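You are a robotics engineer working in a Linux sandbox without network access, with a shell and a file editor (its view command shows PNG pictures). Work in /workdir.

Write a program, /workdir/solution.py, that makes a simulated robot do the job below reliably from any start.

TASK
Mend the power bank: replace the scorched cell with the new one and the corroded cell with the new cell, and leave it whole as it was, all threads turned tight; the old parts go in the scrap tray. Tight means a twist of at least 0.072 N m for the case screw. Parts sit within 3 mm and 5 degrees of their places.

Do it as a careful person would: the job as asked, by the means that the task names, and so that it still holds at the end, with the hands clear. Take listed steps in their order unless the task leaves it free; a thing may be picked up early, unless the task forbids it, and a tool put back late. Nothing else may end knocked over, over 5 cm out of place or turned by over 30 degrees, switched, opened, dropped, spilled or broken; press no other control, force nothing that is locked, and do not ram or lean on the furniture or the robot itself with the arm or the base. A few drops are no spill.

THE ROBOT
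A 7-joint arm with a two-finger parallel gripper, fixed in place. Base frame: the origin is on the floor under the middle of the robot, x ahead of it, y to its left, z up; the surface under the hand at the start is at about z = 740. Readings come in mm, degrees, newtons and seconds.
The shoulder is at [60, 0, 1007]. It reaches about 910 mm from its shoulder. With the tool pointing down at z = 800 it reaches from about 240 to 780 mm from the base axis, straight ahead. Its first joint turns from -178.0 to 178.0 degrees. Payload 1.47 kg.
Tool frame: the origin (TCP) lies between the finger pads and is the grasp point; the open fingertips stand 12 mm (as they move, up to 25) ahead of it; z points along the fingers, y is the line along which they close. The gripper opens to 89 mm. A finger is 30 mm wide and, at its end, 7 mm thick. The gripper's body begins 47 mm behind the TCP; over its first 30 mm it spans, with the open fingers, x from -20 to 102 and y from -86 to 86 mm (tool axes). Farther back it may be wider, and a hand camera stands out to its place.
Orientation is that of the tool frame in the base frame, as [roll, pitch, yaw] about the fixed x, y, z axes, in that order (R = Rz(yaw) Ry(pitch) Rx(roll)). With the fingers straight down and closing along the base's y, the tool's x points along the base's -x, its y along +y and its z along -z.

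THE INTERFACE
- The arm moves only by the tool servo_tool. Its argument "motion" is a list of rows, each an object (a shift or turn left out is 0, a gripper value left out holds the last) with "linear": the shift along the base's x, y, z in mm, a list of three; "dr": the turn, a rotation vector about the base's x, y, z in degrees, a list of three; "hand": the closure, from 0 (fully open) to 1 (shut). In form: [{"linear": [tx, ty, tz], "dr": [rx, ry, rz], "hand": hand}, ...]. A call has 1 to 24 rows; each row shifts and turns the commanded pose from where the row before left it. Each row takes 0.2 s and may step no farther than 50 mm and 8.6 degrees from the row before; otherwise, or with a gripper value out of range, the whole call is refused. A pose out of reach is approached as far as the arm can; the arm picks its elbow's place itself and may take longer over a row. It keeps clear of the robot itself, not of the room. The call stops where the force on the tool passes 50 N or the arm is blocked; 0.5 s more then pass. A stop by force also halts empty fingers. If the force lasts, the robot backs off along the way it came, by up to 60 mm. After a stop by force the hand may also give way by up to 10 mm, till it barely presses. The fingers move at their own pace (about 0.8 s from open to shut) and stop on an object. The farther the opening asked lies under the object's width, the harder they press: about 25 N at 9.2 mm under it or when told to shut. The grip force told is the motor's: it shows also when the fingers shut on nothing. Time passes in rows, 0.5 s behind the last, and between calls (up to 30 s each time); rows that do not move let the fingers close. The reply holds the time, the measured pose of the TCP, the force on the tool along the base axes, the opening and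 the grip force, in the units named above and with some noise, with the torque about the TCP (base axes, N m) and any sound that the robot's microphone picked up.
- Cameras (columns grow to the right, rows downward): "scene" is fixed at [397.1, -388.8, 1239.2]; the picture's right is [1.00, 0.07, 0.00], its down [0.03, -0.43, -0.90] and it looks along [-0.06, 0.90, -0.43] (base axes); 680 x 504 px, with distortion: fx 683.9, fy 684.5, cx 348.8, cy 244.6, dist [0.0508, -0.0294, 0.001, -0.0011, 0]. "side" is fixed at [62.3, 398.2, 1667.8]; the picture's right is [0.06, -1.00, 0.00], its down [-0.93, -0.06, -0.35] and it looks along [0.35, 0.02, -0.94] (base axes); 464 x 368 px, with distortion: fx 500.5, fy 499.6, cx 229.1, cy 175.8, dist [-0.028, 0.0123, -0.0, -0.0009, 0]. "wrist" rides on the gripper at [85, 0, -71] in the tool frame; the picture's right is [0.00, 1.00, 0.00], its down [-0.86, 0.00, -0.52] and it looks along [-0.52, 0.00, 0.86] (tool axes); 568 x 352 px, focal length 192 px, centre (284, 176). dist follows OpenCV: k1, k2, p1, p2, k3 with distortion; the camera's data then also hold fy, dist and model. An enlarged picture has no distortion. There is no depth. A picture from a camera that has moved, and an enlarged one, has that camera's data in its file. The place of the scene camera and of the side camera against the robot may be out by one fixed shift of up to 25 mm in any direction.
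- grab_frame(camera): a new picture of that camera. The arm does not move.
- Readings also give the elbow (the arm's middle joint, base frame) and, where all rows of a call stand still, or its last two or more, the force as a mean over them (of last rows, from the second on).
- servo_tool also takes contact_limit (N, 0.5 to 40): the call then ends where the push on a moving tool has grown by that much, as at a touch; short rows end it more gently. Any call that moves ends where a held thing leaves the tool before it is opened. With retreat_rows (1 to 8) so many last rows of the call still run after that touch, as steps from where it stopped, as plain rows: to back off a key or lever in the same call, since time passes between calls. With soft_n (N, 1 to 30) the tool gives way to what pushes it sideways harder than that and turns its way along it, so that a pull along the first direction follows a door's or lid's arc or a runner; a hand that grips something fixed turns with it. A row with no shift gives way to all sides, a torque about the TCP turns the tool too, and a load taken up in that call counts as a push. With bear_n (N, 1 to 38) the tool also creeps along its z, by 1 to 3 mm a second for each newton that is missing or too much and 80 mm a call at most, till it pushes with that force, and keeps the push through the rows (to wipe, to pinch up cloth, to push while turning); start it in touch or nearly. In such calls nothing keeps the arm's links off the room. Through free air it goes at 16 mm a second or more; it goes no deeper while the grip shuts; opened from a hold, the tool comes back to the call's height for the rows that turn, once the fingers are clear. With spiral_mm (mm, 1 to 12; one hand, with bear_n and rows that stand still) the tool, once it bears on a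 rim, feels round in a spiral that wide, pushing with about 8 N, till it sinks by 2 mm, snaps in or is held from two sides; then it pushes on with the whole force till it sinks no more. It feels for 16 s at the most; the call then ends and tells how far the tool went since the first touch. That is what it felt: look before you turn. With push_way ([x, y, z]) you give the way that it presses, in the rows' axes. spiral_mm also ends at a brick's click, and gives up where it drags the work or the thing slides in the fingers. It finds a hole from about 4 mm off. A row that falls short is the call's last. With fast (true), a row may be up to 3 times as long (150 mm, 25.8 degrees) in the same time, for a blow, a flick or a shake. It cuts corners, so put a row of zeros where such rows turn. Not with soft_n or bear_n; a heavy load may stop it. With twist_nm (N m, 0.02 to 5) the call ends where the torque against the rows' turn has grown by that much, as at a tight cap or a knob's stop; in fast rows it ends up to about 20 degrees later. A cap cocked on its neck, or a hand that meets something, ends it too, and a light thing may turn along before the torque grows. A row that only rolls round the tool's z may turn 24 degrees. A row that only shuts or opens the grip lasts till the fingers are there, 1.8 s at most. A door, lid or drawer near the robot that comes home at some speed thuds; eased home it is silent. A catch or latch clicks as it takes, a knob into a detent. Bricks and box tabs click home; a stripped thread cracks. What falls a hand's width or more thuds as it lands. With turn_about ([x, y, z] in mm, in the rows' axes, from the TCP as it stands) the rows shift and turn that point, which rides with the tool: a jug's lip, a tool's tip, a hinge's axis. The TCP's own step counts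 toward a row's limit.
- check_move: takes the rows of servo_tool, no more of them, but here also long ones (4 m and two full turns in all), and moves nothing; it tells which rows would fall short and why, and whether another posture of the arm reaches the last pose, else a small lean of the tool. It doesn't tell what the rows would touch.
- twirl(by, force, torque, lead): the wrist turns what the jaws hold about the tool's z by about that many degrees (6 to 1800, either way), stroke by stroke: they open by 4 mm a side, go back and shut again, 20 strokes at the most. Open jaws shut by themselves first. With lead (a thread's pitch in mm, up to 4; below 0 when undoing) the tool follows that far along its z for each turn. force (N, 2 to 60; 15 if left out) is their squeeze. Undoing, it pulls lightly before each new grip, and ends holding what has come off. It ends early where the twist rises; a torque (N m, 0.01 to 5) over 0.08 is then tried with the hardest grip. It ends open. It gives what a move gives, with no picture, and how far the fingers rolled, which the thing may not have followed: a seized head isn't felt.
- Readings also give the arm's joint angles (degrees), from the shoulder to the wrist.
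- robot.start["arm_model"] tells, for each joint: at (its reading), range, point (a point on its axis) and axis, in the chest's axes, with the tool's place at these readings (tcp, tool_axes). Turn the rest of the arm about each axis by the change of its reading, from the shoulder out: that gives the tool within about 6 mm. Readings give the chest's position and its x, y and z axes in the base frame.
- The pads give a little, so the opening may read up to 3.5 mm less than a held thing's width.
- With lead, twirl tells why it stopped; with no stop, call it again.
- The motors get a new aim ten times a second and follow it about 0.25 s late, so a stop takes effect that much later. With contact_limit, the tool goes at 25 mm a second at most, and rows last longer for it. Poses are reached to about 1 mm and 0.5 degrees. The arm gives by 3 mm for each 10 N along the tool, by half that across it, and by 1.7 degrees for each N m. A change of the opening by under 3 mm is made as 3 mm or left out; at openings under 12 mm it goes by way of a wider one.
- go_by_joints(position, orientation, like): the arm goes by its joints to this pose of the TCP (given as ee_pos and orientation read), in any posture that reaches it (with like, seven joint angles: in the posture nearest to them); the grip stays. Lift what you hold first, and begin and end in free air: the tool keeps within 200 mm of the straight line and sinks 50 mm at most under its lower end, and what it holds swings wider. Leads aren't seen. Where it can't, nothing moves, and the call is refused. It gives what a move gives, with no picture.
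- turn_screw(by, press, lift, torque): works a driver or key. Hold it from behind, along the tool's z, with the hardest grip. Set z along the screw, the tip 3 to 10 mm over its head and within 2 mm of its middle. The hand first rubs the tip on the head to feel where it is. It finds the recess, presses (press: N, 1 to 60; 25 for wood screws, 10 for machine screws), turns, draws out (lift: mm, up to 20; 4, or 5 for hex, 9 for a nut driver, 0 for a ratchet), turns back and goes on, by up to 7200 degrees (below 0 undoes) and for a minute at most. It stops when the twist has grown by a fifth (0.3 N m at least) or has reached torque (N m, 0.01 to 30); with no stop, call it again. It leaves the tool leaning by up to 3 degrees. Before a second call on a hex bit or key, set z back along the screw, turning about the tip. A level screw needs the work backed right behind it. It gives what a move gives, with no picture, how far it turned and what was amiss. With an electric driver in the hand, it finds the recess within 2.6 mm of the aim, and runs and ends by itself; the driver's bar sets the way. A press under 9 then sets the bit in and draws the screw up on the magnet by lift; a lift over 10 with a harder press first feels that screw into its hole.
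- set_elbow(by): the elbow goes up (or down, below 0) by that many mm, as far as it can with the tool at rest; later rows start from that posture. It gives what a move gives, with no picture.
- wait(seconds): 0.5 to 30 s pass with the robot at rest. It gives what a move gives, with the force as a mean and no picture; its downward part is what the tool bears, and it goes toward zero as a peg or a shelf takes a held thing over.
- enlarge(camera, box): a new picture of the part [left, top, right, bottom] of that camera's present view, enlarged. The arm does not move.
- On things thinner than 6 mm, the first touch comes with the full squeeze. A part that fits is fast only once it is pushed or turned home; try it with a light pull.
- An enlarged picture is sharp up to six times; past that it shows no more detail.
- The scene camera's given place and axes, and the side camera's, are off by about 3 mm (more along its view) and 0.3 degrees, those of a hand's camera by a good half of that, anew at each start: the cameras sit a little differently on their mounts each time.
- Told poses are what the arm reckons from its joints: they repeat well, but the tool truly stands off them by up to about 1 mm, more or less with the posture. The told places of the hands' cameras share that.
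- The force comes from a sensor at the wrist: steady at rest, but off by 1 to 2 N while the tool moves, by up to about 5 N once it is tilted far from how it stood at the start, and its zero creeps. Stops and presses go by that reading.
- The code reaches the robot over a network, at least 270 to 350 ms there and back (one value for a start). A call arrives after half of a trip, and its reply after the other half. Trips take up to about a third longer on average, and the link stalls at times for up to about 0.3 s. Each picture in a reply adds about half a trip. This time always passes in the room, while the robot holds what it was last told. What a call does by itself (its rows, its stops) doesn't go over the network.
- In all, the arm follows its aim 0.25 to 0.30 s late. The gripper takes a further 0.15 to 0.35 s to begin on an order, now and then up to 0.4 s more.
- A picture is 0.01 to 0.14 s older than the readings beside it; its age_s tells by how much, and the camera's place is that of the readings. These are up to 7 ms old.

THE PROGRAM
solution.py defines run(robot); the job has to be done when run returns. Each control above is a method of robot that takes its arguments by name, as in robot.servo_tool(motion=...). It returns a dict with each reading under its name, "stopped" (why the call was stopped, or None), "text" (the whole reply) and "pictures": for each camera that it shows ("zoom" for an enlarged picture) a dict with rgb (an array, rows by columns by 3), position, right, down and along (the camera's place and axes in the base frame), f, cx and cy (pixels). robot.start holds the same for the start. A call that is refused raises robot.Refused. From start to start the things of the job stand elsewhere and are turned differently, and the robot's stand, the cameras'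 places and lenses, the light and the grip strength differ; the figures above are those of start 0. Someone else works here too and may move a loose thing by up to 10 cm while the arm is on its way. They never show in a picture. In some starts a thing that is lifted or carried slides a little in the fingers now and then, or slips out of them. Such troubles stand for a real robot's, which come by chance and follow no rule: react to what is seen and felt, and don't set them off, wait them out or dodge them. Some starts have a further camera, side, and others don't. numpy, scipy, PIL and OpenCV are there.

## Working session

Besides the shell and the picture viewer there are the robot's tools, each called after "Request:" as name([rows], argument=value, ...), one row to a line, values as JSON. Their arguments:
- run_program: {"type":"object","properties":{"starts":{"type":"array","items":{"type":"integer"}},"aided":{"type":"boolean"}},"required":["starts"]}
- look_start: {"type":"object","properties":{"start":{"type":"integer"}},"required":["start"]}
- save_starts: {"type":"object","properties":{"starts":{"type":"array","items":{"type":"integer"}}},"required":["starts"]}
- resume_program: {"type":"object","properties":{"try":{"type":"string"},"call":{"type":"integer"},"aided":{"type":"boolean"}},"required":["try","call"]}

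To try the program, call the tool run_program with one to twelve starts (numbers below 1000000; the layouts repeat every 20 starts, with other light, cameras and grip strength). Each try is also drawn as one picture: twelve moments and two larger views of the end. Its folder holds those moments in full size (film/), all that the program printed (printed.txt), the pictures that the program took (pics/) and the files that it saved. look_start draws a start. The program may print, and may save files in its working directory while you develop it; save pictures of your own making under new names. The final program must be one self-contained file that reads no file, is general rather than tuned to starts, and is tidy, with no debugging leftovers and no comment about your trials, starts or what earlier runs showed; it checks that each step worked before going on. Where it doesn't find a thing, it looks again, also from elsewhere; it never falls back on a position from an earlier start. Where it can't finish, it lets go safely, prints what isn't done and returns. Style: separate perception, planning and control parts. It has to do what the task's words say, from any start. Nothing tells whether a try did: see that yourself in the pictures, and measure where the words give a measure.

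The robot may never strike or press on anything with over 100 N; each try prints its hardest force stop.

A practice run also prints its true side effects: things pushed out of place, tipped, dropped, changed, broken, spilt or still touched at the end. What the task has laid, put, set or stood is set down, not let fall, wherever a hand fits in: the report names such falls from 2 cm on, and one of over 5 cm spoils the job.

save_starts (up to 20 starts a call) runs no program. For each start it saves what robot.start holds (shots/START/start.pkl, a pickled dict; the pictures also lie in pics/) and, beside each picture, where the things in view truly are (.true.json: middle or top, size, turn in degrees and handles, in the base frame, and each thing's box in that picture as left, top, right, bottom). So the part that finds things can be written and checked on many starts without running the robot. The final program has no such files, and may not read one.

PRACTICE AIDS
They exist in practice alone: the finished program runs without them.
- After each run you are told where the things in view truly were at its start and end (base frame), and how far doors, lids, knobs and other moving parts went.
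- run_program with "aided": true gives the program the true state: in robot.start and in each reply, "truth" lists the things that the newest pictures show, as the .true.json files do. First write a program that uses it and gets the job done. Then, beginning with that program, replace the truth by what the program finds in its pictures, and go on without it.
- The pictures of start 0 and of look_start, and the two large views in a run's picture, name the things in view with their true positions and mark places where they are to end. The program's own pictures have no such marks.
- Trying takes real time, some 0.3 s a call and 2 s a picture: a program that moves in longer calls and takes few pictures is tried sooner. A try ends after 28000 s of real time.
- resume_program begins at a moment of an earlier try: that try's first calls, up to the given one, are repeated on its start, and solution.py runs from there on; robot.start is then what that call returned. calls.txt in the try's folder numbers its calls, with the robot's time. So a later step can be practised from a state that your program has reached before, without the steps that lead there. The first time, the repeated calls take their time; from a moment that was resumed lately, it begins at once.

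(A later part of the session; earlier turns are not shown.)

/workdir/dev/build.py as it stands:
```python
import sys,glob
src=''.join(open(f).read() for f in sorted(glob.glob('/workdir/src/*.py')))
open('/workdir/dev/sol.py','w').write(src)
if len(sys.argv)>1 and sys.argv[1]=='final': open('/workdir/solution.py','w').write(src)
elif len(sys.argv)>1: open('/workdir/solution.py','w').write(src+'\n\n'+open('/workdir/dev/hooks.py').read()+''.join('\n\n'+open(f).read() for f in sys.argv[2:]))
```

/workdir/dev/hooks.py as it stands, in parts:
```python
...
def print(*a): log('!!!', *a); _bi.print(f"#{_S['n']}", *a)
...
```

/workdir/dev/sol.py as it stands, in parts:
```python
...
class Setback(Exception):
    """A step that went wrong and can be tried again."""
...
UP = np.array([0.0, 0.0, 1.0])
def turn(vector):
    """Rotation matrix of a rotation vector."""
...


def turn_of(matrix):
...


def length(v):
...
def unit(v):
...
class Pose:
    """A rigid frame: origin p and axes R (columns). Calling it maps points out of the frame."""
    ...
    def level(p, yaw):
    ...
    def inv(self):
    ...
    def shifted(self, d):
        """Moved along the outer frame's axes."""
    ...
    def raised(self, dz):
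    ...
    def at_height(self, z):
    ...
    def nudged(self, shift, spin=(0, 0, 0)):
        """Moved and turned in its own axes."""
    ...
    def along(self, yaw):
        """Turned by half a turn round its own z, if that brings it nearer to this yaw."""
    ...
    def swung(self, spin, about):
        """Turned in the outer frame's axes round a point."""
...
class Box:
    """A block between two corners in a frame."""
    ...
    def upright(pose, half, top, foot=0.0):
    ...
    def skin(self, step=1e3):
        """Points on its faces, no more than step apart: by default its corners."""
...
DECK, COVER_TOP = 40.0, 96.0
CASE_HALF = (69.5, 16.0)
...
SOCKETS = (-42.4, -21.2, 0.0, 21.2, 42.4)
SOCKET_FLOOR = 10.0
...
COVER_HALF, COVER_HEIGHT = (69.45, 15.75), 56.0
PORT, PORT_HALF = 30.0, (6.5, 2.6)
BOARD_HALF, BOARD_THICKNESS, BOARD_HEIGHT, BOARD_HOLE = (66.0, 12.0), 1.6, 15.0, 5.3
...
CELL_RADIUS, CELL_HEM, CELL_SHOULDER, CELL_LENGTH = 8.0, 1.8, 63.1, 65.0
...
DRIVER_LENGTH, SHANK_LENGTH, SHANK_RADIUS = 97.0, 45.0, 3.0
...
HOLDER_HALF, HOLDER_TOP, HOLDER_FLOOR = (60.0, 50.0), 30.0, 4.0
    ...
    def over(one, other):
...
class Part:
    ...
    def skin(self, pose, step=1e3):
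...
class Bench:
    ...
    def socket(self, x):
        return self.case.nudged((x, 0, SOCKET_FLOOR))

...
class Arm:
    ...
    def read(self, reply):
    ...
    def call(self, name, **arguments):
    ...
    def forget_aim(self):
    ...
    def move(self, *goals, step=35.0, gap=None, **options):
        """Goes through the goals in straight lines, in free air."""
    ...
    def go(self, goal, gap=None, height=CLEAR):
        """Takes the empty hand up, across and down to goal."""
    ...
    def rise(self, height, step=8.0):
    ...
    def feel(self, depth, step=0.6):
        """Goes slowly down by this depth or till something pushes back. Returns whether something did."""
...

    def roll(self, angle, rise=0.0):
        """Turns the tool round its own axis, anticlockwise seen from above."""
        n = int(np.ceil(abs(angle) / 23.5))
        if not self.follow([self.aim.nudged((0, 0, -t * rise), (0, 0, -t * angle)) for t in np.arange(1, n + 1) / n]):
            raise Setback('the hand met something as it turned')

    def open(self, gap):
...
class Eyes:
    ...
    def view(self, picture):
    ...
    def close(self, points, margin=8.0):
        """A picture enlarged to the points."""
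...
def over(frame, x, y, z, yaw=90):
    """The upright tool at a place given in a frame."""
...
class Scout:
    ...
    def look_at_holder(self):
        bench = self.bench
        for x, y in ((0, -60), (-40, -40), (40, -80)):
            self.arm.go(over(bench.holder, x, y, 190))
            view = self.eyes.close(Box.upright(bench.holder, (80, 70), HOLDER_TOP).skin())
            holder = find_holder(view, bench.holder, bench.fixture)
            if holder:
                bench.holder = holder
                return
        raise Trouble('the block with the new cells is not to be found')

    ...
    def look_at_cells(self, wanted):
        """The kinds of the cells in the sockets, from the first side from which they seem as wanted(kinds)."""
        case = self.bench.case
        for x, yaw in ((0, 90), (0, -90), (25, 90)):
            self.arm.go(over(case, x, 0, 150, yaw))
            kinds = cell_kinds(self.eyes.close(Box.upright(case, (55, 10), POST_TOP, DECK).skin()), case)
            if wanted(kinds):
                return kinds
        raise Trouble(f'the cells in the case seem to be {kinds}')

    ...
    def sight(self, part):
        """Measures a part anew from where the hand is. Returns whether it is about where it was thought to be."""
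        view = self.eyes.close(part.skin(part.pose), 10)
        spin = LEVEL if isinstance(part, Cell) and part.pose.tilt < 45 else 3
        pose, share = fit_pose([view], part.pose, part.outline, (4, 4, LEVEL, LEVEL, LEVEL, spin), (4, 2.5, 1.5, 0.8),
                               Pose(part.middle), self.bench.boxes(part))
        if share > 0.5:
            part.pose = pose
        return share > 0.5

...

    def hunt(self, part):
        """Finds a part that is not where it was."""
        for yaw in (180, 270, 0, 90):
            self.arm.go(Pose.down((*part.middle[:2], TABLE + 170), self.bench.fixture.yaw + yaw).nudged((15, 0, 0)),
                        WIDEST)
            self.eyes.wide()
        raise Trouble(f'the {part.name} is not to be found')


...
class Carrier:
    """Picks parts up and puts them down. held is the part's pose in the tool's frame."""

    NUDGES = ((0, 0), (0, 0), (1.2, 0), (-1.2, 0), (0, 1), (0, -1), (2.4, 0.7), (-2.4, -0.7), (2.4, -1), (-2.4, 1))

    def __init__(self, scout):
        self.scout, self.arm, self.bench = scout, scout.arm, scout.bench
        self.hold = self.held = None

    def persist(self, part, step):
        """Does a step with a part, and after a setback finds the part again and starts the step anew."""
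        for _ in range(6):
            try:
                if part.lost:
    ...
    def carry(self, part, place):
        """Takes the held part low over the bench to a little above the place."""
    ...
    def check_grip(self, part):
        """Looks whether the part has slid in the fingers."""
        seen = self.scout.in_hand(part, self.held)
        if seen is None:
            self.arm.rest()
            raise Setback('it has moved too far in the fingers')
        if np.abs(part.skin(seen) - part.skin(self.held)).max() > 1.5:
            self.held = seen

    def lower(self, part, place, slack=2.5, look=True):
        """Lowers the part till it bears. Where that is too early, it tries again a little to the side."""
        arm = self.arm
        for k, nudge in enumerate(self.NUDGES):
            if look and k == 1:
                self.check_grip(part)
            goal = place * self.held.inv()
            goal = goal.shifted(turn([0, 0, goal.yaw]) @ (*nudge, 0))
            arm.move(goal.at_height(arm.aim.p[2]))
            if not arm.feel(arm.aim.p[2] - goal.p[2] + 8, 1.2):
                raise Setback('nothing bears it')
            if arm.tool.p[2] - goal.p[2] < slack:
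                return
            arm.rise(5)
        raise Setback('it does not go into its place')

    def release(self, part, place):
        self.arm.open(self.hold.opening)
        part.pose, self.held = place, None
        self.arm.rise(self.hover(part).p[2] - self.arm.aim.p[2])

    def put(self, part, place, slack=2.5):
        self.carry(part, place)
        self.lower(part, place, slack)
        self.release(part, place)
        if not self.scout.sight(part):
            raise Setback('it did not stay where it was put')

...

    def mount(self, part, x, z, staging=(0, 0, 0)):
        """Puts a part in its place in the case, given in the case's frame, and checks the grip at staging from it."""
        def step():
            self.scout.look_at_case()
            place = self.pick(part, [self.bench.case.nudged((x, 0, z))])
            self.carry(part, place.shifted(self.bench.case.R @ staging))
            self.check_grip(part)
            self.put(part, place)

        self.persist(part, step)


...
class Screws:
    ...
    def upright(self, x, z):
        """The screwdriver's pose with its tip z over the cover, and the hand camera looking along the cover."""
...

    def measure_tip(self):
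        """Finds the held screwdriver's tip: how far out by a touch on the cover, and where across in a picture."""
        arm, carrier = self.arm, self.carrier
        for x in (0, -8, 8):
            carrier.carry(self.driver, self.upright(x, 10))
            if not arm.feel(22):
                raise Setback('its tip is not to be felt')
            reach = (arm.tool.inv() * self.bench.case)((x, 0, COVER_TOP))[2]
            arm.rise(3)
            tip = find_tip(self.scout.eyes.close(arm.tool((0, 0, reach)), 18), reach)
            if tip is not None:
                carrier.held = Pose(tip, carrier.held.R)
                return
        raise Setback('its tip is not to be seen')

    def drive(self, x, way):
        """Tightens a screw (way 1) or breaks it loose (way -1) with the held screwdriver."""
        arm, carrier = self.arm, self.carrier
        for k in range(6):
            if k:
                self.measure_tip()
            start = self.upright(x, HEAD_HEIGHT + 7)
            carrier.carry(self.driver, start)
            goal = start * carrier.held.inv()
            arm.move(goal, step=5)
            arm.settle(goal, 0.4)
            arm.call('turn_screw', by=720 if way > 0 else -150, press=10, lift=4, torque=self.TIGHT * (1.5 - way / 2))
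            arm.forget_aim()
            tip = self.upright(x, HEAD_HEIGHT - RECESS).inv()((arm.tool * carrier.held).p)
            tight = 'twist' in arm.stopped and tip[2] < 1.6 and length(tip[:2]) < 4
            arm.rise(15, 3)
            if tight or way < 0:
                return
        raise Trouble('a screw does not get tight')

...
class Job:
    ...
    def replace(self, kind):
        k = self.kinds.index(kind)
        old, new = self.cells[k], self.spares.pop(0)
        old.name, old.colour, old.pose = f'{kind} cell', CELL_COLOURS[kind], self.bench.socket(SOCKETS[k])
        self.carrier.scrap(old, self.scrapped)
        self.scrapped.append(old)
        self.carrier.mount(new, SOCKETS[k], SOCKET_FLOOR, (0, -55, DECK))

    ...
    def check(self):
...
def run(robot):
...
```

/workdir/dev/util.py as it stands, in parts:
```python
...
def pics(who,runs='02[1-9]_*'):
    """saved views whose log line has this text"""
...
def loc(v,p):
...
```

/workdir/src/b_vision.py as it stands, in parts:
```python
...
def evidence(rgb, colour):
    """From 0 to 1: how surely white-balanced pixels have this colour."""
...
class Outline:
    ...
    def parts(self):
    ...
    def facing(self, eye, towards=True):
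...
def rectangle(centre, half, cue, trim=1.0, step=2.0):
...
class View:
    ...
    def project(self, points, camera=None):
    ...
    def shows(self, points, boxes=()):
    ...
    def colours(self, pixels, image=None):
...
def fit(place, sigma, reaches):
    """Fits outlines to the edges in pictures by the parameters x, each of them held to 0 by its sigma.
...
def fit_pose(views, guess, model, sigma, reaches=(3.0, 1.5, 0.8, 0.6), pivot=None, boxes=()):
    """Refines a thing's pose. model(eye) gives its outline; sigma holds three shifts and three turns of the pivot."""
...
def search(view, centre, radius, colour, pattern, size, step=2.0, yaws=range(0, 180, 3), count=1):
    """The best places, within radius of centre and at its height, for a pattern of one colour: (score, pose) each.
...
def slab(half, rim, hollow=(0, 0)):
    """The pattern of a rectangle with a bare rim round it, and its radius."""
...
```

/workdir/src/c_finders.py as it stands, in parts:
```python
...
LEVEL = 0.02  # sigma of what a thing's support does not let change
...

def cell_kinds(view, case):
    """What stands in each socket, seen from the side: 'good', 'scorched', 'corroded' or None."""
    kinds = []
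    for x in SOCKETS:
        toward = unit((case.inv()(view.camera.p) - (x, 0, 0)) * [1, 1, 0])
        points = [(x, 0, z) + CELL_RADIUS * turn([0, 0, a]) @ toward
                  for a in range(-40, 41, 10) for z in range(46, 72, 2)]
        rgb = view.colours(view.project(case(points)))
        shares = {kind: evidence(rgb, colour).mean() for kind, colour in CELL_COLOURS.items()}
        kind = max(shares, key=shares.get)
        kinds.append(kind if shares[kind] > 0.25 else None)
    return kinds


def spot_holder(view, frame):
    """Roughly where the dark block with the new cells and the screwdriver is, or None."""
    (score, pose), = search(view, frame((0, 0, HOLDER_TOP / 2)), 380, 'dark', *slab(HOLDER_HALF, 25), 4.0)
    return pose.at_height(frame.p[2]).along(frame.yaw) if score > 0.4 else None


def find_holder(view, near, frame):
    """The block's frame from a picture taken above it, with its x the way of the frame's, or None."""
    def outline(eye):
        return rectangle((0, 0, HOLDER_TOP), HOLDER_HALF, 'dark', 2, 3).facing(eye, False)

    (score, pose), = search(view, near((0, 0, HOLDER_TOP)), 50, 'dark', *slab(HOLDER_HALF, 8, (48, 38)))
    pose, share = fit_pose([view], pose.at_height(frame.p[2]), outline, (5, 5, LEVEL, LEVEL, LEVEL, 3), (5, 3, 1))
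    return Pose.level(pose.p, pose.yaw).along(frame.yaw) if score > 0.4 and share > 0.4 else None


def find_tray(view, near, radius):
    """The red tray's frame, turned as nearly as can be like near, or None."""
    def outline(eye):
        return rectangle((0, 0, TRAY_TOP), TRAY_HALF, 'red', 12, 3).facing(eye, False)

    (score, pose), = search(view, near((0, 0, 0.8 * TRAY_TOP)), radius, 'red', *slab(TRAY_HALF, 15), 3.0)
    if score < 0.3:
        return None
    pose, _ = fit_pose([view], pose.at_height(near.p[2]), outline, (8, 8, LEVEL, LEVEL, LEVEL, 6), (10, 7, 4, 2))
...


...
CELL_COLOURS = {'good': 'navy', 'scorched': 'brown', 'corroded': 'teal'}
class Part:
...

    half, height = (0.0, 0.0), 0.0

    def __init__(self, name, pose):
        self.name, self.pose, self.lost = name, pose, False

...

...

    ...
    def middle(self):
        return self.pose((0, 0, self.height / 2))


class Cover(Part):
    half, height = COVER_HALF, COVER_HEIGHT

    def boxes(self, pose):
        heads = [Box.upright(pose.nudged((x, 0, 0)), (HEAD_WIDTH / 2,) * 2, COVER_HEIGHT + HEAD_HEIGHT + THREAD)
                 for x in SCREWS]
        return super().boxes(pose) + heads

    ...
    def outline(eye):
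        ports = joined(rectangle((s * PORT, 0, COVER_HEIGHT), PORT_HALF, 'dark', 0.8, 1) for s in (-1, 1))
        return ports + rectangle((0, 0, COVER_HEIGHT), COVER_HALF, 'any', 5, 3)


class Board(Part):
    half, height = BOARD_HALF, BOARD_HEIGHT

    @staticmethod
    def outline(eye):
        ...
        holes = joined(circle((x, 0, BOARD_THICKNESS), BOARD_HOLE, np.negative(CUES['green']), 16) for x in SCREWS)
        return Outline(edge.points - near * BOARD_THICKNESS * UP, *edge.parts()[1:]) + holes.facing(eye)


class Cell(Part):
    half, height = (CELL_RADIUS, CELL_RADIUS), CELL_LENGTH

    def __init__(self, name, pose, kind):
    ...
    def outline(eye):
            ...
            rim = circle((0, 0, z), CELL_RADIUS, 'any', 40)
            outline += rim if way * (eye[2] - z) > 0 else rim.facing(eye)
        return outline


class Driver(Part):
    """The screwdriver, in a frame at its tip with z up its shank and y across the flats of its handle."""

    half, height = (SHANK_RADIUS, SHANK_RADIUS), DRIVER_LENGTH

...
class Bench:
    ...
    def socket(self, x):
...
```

```bash
cd /workdir && python3 - <<'E'
import sys; sys.path.insert(0,'dev'); from ed import sub
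s=open('src/c_finders.py').read()
a=s.index('def cell_kinds'); b=s.index('def find_tray')
s=s[:a]+'''def spot_holder(view, frame):
    """Roughly where the block with the new cells is, by the yellow cap of the screwdriver in it, or None."""
    (score, pose), = search(view, frame((0, 0, DRIVER_LENGTH - 7)), 380, 'yellow', *slab((14, 14), 16), 4.0, [0])
    return Pose(pose.p, frame.R).at_height(frame.p[2]) if score > 0.4 else None


def find_holder(view, near):
    """The block's frame from a picture taken above it, turned as nearly as can be like near, or None."""
    def outline(eye):
        return rectangle((0, 0, HOLDER_TOP), HOLDER_HALF, 'dark', 2, 3).facing(eye, False)

    (_, pose), = search(view, near((0, 0, HOLDER_TOP)), 55, 'dark', *slab(HOLDER_HALF, 6, (54, 44)))
    pose, share = fit_pose([view], pose.at_height(near.p[2]), outline, (5, 5, LEVEL, LEVEL, LEVEL, 3), (6, 4, 2, 1))
    return Pose.level(pose.p, pose.yaw).along(near.yaw) if share > 0.7 else None


'''+s[b:]
open('src/c_finders.py','w').write(s)
sub('c','''    half, height = (0.0, 0.0), 0.0

''','''    half, height, colour = (0.0, 0.0), 0.0, None

''')
sub('c','''        return self.pose((0, 0, self.height / 2))

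''','''        return self.pose((0, 0, self.height / 2))

    def shown(self, view, pose, boxes):
        """From 0 to 1: how much of its own colour a picture shows at this pose."""
        points = pose(self.patches(pose.inv()(view.camera.p)))
        points = points[view.shows(points, boxes)]
        return float(evidence(view.colours(view.project(points)), self.colour).mean()) if len(points) else 0.0

''')
sub('c',"half, height = COVER_HALF, COVER_HEIGHT\n","half, height, colour = COVER_HALF, COVER_HEIGHT, 'dark'\n")
sub('c','''        return ports + rectangle((0, 0, COVER_HEIGHT), COVER_HALF, 'any', 5, 3)
''','''        return ports + rectangle((0, 0, COVER_HEIGHT), COVER_HALF, 'any', 5, 3)

    @staticmethod
    def patches(eye):
        return list(product((-PORT - 2, -PORT, -PORT + 2, PORT - 2, PORT, PORT + 2), [0], [COVER_HEIGHT]))
''')
sub('c',"half, height = BOARD_HALF, BOARD_HEIGHT\n","half, height, colour = BOARD_HALF, BOARD_HEIGHT, 'green'\n")
sub('c','''*edge.parts()[1:]) + holes.facing(eye)
''','''*edge.parts()[1:]) + holes.facing(eye)

    @staticmethod
    def patches(eye):
        return list(product(range(-63, 64, 6), (-10, 10), [BOARD_THICKNESS]))
''')
sub('c','''rim.facing(eye)
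        return outline
''','''rim.facing(eye)
        return outline

    @staticmethod
    def patches(eye):
        ways = [turn([0, 0, angle]) @ unit(eye * [1, 1, 0]) for angle in range(-45, 46, 15)]
        return [CELL_RADIUS * way + z * UP for way in ways for z in range(4, 62, 2)]
''')
s=open('src/c_finders.py').read()
s+='''

def cell_kinds(view, bench):
    """What stands in each socket, seen from the side: 'good', 'scorched', 'corroded' or None."""
    deck, kinds = [Box.upright(bench.case, CASE_HALF, DECK + 4)], []
    for x in SOCKETS:
        shares = {kind: Cell(kind, None, kind).shown(view, bench.socket(x), deck) for kind in CELL_COLOURS}
        kind = max(shares, key=shares.get)
        kinds.append(kind if shares[kind] > 0.25 else None)
    return kinds


def find_resting(view, part, boxes):
    """The pose of a part that rests about where it is thought to be, or None."""
    spin = LEVEL if isinstance(part, Cell) and part.pose.tilt < 45 else 3
    pose, share = fit_pose([view], part.pose, part.outline, (4, 4, LEVEL, LEVEL, LEVEL, spin), (4, 2.5, 1.5, 0.8),
                           Pose(part.middle), boxes)
    return pose if share > 0.82 and part.shown(view, pose, boxes) > 0.25 else None


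def find_held(view, part, held, boxes):
    """A held part's pose in the tool's frame, or None. From held it may have slid down and swung between the pads."""
    pads, fits = view.tool.nudged((0, 0, 12)), []
    for drop, swing in product((0, 5, 10, 15, 20), (0, 7, -7, 15, -15)):
        guess = (view.tool * held).swung(swing * pads.R[:, 1], pads.p).raised(-drop)
        pose, share = fit_pose([view], guess, part.outline, (1.5, 0.2, 3, 0.2, 2, 0.2), (4, 2, 1, 0.6), pads, boxes)
        if share > 0.75 and part.shown(view, pose, boxes) > 0.25:
            fits.append((share - 0.001 * drop - 0.002 * abs(swing), view.tool.inv() * pose))
    return max(fits, key=lambda fit: fit[0])[1] if fits else None
'''
open('src/c_finders.py','w').write(s)
E
python3 dev/build.py; cat > tmp/t3.py <<'E'
import sys,time; sys.path.insert(0,'/workdir/dev')
from util import *; from sol import *
for v in pics('^overviews','02[12]_*'):
    p=spot_holder(v,v.bench.fixture); print(v.run[4:],v.name,p and loc(v,p)[:20],end='; ')
print()
for v in pics('^look_at_holder','02[12]_*'):
    p=find_holder(v,v.bench.holder); print(v.run[4:],p and loc(v,p)[:27],end='; ')
print()
for v in pics('^look_at_cells','02[12]_*'):
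    deck=[Box.upright(v.bench.case, CASE_HALF, DECK + 4)]
    print(v.run,v.name,[k and k[:2] for k in cell_kinds(v,v.bench)],np.array([[Cell(k,None,k).shown(v,v.bench.socket(x),deck) for k in CELL_COLOURS] for x in SOCKETS[:4]]).round(2).tolist())
E
python3 tmp/t3.py
```

```text
start10 v005 [246.1  33.4   0. ] ; start10 v006 [246.1  33.4   0. ] ; start10 v007 [246.1  33.4   0. ] ; start2 v005 [246.1  33.5   0. ] ; start4 v005 [246.   33.9   0. ] ; start5 v005 [240.5  32.5   0. ] ; start20 v005 [243.3  36.    0. ] ; start21 v005 [246.1  33.5   0. ] ; start23 v005 [243.2  30.7   0. ] ; start25 v005 [246.1  33.3   0. ] ; start26 v005 [246.1  33.4   0. ] ; start27 v005 [240.4  33.8   0. ] ; start28 v005 [243.   32.3   0. ] ; start29 v005 [246.1  33.4   0. ] ; start30 v005 [246.1  33.1   0. ] ; start31 v005 [246.   34.1   0. ] ; start32 v005 [246.3  34.2   0. ] ; start33 v005 [246.   33.7   0. ] ; 
start2 [249.8  -0.4  -0. ] y-0.0 u; start4 [250.2  -0.   -0. ] y-0.0 u; start5 [249.5  -1.7  -0. ] y-0.0 u; start20 [250.3  -0.5  -0. ] y-0.0 u; start21 [249.9  -0.5  -0. ] y0.0 up; start23 [249.4   0.2  -0. ] y-0.0 u; start25 [249.8   0.   -0. ] y-0.0 u; start26 [249.8  -1.   -0. ] y-0.0 u; start27 [250.3  -0.9  -0. ] y-0.0 u; start28 [249.5   0.9  -0. ] y-0.1 u; start29 [250.   -1.1  -0. ] y0.0 up; start30 [249.6  -0.1  -0. ] y-0.1 u; start31 [249.7  -0.1  -0. ] y-0.0 u; start32 [249.3   0.3  -0. ] y-0.0 u; start33 [250.1  -0.5  -0. ] y-0.0 u; 
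021_start2 v017 ['go', 'sc', 'go', 'co', 'go'] [[0.98, 0.0, 0.0], [0.04, 0.57, 0.0], [1.0, 0.0, 0.0], [0.0, 0.0, 0.67]]
021_start2 v018 ['go', 'sc', 'go', 'co', 'go'] [[0.89, 0.0, 0.0], [0.06, 0.52, 0.0], [0.94, 0.0, 0.0], [0.0, 0.0, 0.73]]
021_start2 v019 ['go', 'sc', 'go', 'co', 'go'] [[0.93, 0.0, 0.0], [0.08, 0.46, 0.0], [0.96, 0.0, 0.0], [0.0, 0.0, 0.64]]
021_start2 v036 ['go', 'go', 'go', 'go', 'go'] [[0.99, 0.0, 0.0], [1.0, 0.0, 0.0], [1.0, 0.0, 0.0], [0.99, 0.0, 0.0]]
021_start4 v017 ['go', 'sc', 'go', 'co', 'go'] [[0.95, 0.0, 0.0], [0.05, 0.59, 0.0], [0.99, 0.0, 0.0], [0.0, 0.0, 0.66]]
021_start4 v034 ['go', 'go', 'go', 'go', 'go'] [[0.96, 0.0, 0.0], [1.0, 0.0, 0.0], [1.0, 0.0, 0.0], [0.98, 0.0, 0.0]]
021_start5 v017 ['go', 'sc', 'go', 'co', 'go'] [[0.98, 0.0, 0.0], [0.03, 0.51, 0.0], [0.98, 0.0, 0.0], [0.0, 0.0, 0.67]]
021_start5 v018 ['go', 'sc', 'go', 'co', 'go'] [[0.93, 0.0, 0.0], [0.03, 0.53, 0.01], [0.97, 0.0, 0.0], [0.0, 0.0, 0.71]]
021_start5 v019 ['go', 'sc', 'go', 'co', 'go'] [[0.96, 0.0, 0.0], [0.08, 0.41, 0.0], [0.98, 0.0, 0.0], [0.0, 0.0, 0.68]]
022_start20 v017 ['go', 'sc', 'go', 'co', 'go'] [[0.99, 0.0, 0.0], [0.03, 0.55, 0.0], [1.0, 0.0, 0.0], [0.0, 0.0, 0.67]]
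022_start21 v017 ['go', 'sc', 'go', 'co', 'go'] [[0.94, 0.0, 0.0], [0.05, 0.6, 0.0], [1.0, 0.0, 0.0], [0.0, 0.0, 0.67]]
022_start21 v034 ['go', 'go', 'go', 'go', 'go'] [[0.97, 0.0, 0.0], [0.98, 0.0, 0.0], [1.0, 0.0, 0.0], [0.99, 0.0, 0.0]]
022_start23 v017 ['go', 'sc', 'go', 'co', 'go'] [[0.97, 0.0, 0.0], [0.04, 0.53, 0.0], [0.99, 0.0, 0.0], [0.0, 0.0, 0.69]]
022_start23 v034 ['go', 'go', 'go', 'go', 'go'] [[0.98, 0.0, 0.0], [0.98, 0.0, 0.0], [0.98, 0.0, 0.0], [0.99, 0.0, 0.0]]
022_start25 v017 ['go', 'sc', 'go', 'co', 'go'] [[0.96, 0.0, 0.0], [0.03, 0.61, 0.0], [1.0, 0.0, 0.0], [0.0, 0.0, 0.69]]
022_start25 v034 ['go', 'go', 'go', 'go', 'go'] [[0.99, 0.0, 0.0], [0.98, 0.0, 0.0], [1.0, 0.0, 0.0], [0.95, 0.0, 0.0]]
022_start26 v017 ['go', 'sc', 'go', 'co', 'go'] [[0.97, 0.0, 0.0], [0.04, 0.59, 0.0], [0.98, 0.0, 0.0], [0.0, 0.0, 0.68]]
022_start26 v034 ['go', 'go', 'go', 'go', 'go'] [[0.98, 0.0, 0.0], [0.99, 0.0, 0.0], [1.0, 0.0, 0.0], [0.99, 0.0, 0.0]]
022_start27 v017 ['go', 'sc', 'go', 'co', 'go'] [[0.98, 0.0, 0.0], [0.04, 0.59, 0.0], [1.0, 0.0, 0.0], [0.0, 0.0, 0.67]]
022_start28 v017 ['go', 'sc', 'go', 'co', 'go'] [[0.95, 0.0, 0.0], [0.04, 0.57, 0.0], [0.97, 0.0, 0.0], [0.0, 0.0, 0.66]]
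022_start29 v017 ['go', 'sc', 'go', 'co', 'go'] [[0.97, 0.0, 0.0], [0.04, 0.55, 0.0], [1.0, 0.0, 0.0], [0.0, 0.0, 0.7]]
022_start29 v034 ['go', 'go', 'go', 'go', 'go'] [[0.97, 0.0, 0.0], [0.98, 0.0, 0.0], [0.99, 0.0, 0.0], [0.97, 0.0, 0.0]]
022_start30 v017 ['go', 'sc', 'go', 'co', 'go'] [[0.98, 0.0, 0.0], [0.04, 0.6, 0.0], [1.0, 0.0, 0.0], [0.0, 0.0, 0.65]]
022_start31 v017 ['go', 'sc', 'go', 'co', 'go'] [[0.97, 0.0, 0.0], [0.04, 0.52, 0.0], [0.97, 0.0, 0.0], [0.0, 0.0, 0.7]]
022_start31 v034 ['go', 'go', 'go', 'go', 'go'] [[0.98, 0.0, 0.0], [0.98, 0.0, 0.0], [0.99, 0.0, 0.0], [0.97, 0.0, 0.0]]
022_start32 v017 ['go', 'sc', 'go', 'co', 'go'] [[0.97, 0.0, 0.0], [0.04, 0.53, 0.0], [0.99, 0.0, 0.0], [0.0, 0.0, 0.68]]
022_start33 v017 ['go', 'sc', 'go', 'co', 'go'] [[0.97, 0.0, 0.0], [0.04, 0.54, 0.0], [0.99, 0.0, 0.0], [0.0, 0.0, 0.65]]
022_start33 v034 ['go', 'go', 'go', 'go', 'go'] [[0.98, 0.0, 0.0], [0.98, 0.0, 0.0], [1.0, 0.0, 0.0], [0.98, 0.0, 0.0]]
```

```bash
cd /workdir && cat > tmp/t4.py <<'E'
import sys,time; sys.path.insert(0,'/workdir/dev')
from util import *; from sol import *
rng=np.random.default_rng(0); import collections; B=collections.defaultdict(list); t0=time.time(); n=0
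for v in pics('^in_hand','02[12]_*'):
    gap=2*min(abs(v.boxes[2].low[1]),abs(v.boxes[2].high[1])); P=v.bench.parts
    part=P[0] if gap>28 else P[1] if gap<15 else (P[7] if int(v.name[1:])<29 else P[8])
    boxes=v.bench.boxes(part); h=find_held(v,part,v.held,boxes); n+=1
    if h is None: print(v.run,v.name,part.name,'NONE'); continue
    def diff(a,b):
        pad=b.inv()((0,0,12)); return np.r_[a(pad)-b(pad),turn_of(a.R@b.R.T)]
    d=diff(h,v.held); m=np.abs(part.skin(h)-part.skin(v.held)).max()
    if m>1.5: print(v.run,v.name,part.name,d.round(1),round(m,1),round(part.shown(v,v.tool*h,boxes),2))
    else: B[part.name].append(d)
    if n%3: continue
    drop,sw,dx=rng.uniform(0,20),rng.uniform(-15,15),rng.uniform(-3,3)
    g=h.swung((0,sw,0),np.array([0,0,12.])).shifted((dx,0,-drop)); h2=find_held(v,part,g,boxes); n0=1
    if h2 is None or np.abs(part.skin(h2)-part.skin(h)).max()>1.5: print('   synth fail',v.run,v.name,part.name,np.round([drop,sw,dx],1),h2 and diff(h2,h).round(1))
for k,d in B.items(): print(k,len(d),np.mean(d,0),np.std(d,0))
print((time.time()-t0)/n)
E
python3 tmp/t4.py
```

```text
   synth fail 021_start2 v026 new cell [12.7 -6.9 -2.8] [-1.7 -0.1  1.8 -0.1  0.9  0. ]
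021_start4 v032 new cell [-1.5 -0.   1.  -0.3  0.5  0. ] 1.6 0.63
021_start5 v011 cover [ 0.3 -0.1  6.9 -0.  -0.  -0.1] 6.9 0.87
022_start23 v041 cover [ 0.2  0.1  5.4  0.  -0.1 -0. ] 5.5 0.5
022_start27 v024 new cell [-0.5 -0.   6.6 -0.   0.4 -0. ] 6.7 0.5
022_start27 v025 new cell [ 4.4 -0.1  1.8 -0.  -5.3  0. ] 4.7 0.43
022_start29 v041 cover [-2.6  0.1 13.8  0.  -0.4 -0.1] 14.2 1.0
022_start31 v037 board [ 0.1  0.1 -0.8 -0.   0.6  0.1] 1.5 0.94
022_start32 v014 board [ 0.1 -0.1  1.5  0.   0.3  0.1] 1.8 1.0
cover 23 [-0.02  0.02  0.31  0.   -0.15  0.05] [0.22 0.06 0.24 0.02 0.14 0.06]
board 25 [ 0.12 -0.01 -0.57  0.    0.3  -0.01] [0.18 0.05 0.2  0.02 0.12 0.05]
new cell 21 [-0.23  0.02  0.27  0.03  0.45 -0.  ] [0.26 0.09 0.27 0.2  0.16 0.  ]
0.7046189153349245
```

```bash
cd /workdir && python3 - <<'E'
import sys; sys.path.insert(0,'dev'); from ed import sub
sub('f','''        for x, y in ((0, -60), (-40, -40), (40, -80)):
            self.arm.go(over(bench.holder, x, y, 190))
            view = self.eyes.close(Box.upright(bench.holder, (80, 70), HOLDER_TOP).skin())
            holder = find_holder(view, bench.holder, bench.fixture)
            if holder:
                bench.holder = holder
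                return
''','''        for x, y in ((0, -90), (0, -60), (-30, -45), (30, -75)):
            near = bench.holder
            self.arm.go(over(near, x, y, 190))
            holder = find_holder(self.eyes.close(Box.upright(near, (80, 90), HOLDER_TOP).skin()), near)
            bench.holder = holder or near
            if holder and length(holder.p - near.p) < 5:
                return
''')
sub('f',"DECK).skin()), case)","DECK).skin()), self.bench)")
s=open('src/f_skills.py').read()
a=s.index('        view = self.eyes.close(part.skin(part.pose), 10)'); b=s.index('    def hunt')
s=s[:a]+'''        pose = find_resting(self.eyes.close(part.skin(part.pose), 10), part, self.bench.boxes(part))
        part.pose = pose or part.pose
        return pose is not None

    def in_hand(self, part, held):
        """A held part's pose in the tool's frame, which was held when last known, or None."""
        pose = self.arm.tool * held
        view = self.eyes.close(np.vstack([part.skin(pose), part.skin(pose.raised(-15))]))
        return find_held(view, part, held, self.bench.boxes(part))

'''+s[b:]
a=s.index('    def lower('); b=s.index('    def release')
s=s[:a]+'''    def lower(self, part, place, slack, check):
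        """Lowers the part till it bears. Where that is too early, it checks the grip and feels round for the way in."""
        arm = self.arm
        for width in (0, 4, 4, 7):
            self.carry(part, place)
            goal = place * self.held.inv()
            arm.move(goal.at_height(arm.aim.p[2]))
            if not arm.feel(arm.aim.p[2] - goal.p[2] + 8, 1.2):
                raise Setback('nothing bears it')
            if width and arm.tool.p[2] - goal.p[2] > slack:
                arm.spiral(width)
            if arm.tool.p[2] - goal.p[2] <= slack:
                return
            arm.rise(5)
            check(part)
        raise Setback('it does not go into its place')

'''+s[b:]
open('src/f_skills.py','w').write(s)
sub('f','''        self.carry(part, place)
        self.lower(part, place, slack)
''','''        self.lower(part, place, slack, self.check_grip)
''')
sub('f','''    NUDGES = ((0, 0), (0, 0), (1.2, 0), (-1.2, 0), (0, 1), (0, -1), (2.4, 0.7), (-2.4, -0.7), (2.4, -1), (-2.4, 1))

''','')
sub('f',"max() > 1.5:\n            self.held = seen","max() > 2:\n            self.held = seen")
sub('f','''    def mount(self, part, x, z, staging=(0, 0, 0)):
        """Puts a part in its place in the case, given in the case's frame, and checks the grip at staging from it."""''','''    def mount(self, part, x, z):
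        """Puts a part in its place in the case, given in the case's frame. The grip is checked in front of it."""''')
sub('f',"place.shifted(self.bench.case.R @ staging))","place.shifted(self.bench.case.R @ (0, -58, 50 - z)))")
sub('g',", SOCKET_FLOOR, (0, -55, DECK))",", SOCKET_FLOOR)")
sub('f','''    def measure_tip(self):''','''    def measure_tip(self, driver):''')
sub('f','''carrier.carry(self.driver, self.upright(x, 10))''','''carrier.carry(driver, self.upright(x, 10))''')
sub('f','''            if k:
                self.measure_tip()''','''            if k:
                self.measure_tip(self.driver)''')
sub('f','''            self.measure_tip()
            while left:''','''            self.measure_tip(driver)
            while left:''')
sub('f','''            self.measure_tip()
            carrier.carry(driver, home)
            carrier.lower(driver, home, 5, look=False)
''','''            self.measure_tip(driver)
            carrier.lower(driver, home, 5, self.measure_tip)
''')
sub('f',"TABLE + 170), self.bench","TABLE + 190), self.bench")
sub('e','''    def roll(self''','''    def spiral(self, width):
        """Bears lightly on what is under the tool and feels round till it sinks in."""
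        self.call('servo_tool', motion=[{}] * 3, bear_n=5, spiral_mm=width, push_way=[0, 0, -1])
        self.forget_aim()

    def roll(self''')
E
python3 dev/build.py dev && python3 -m pyflakes dev/sol.py 2>&1 | head
```

```text
python3.13: No module named pyflakes
```

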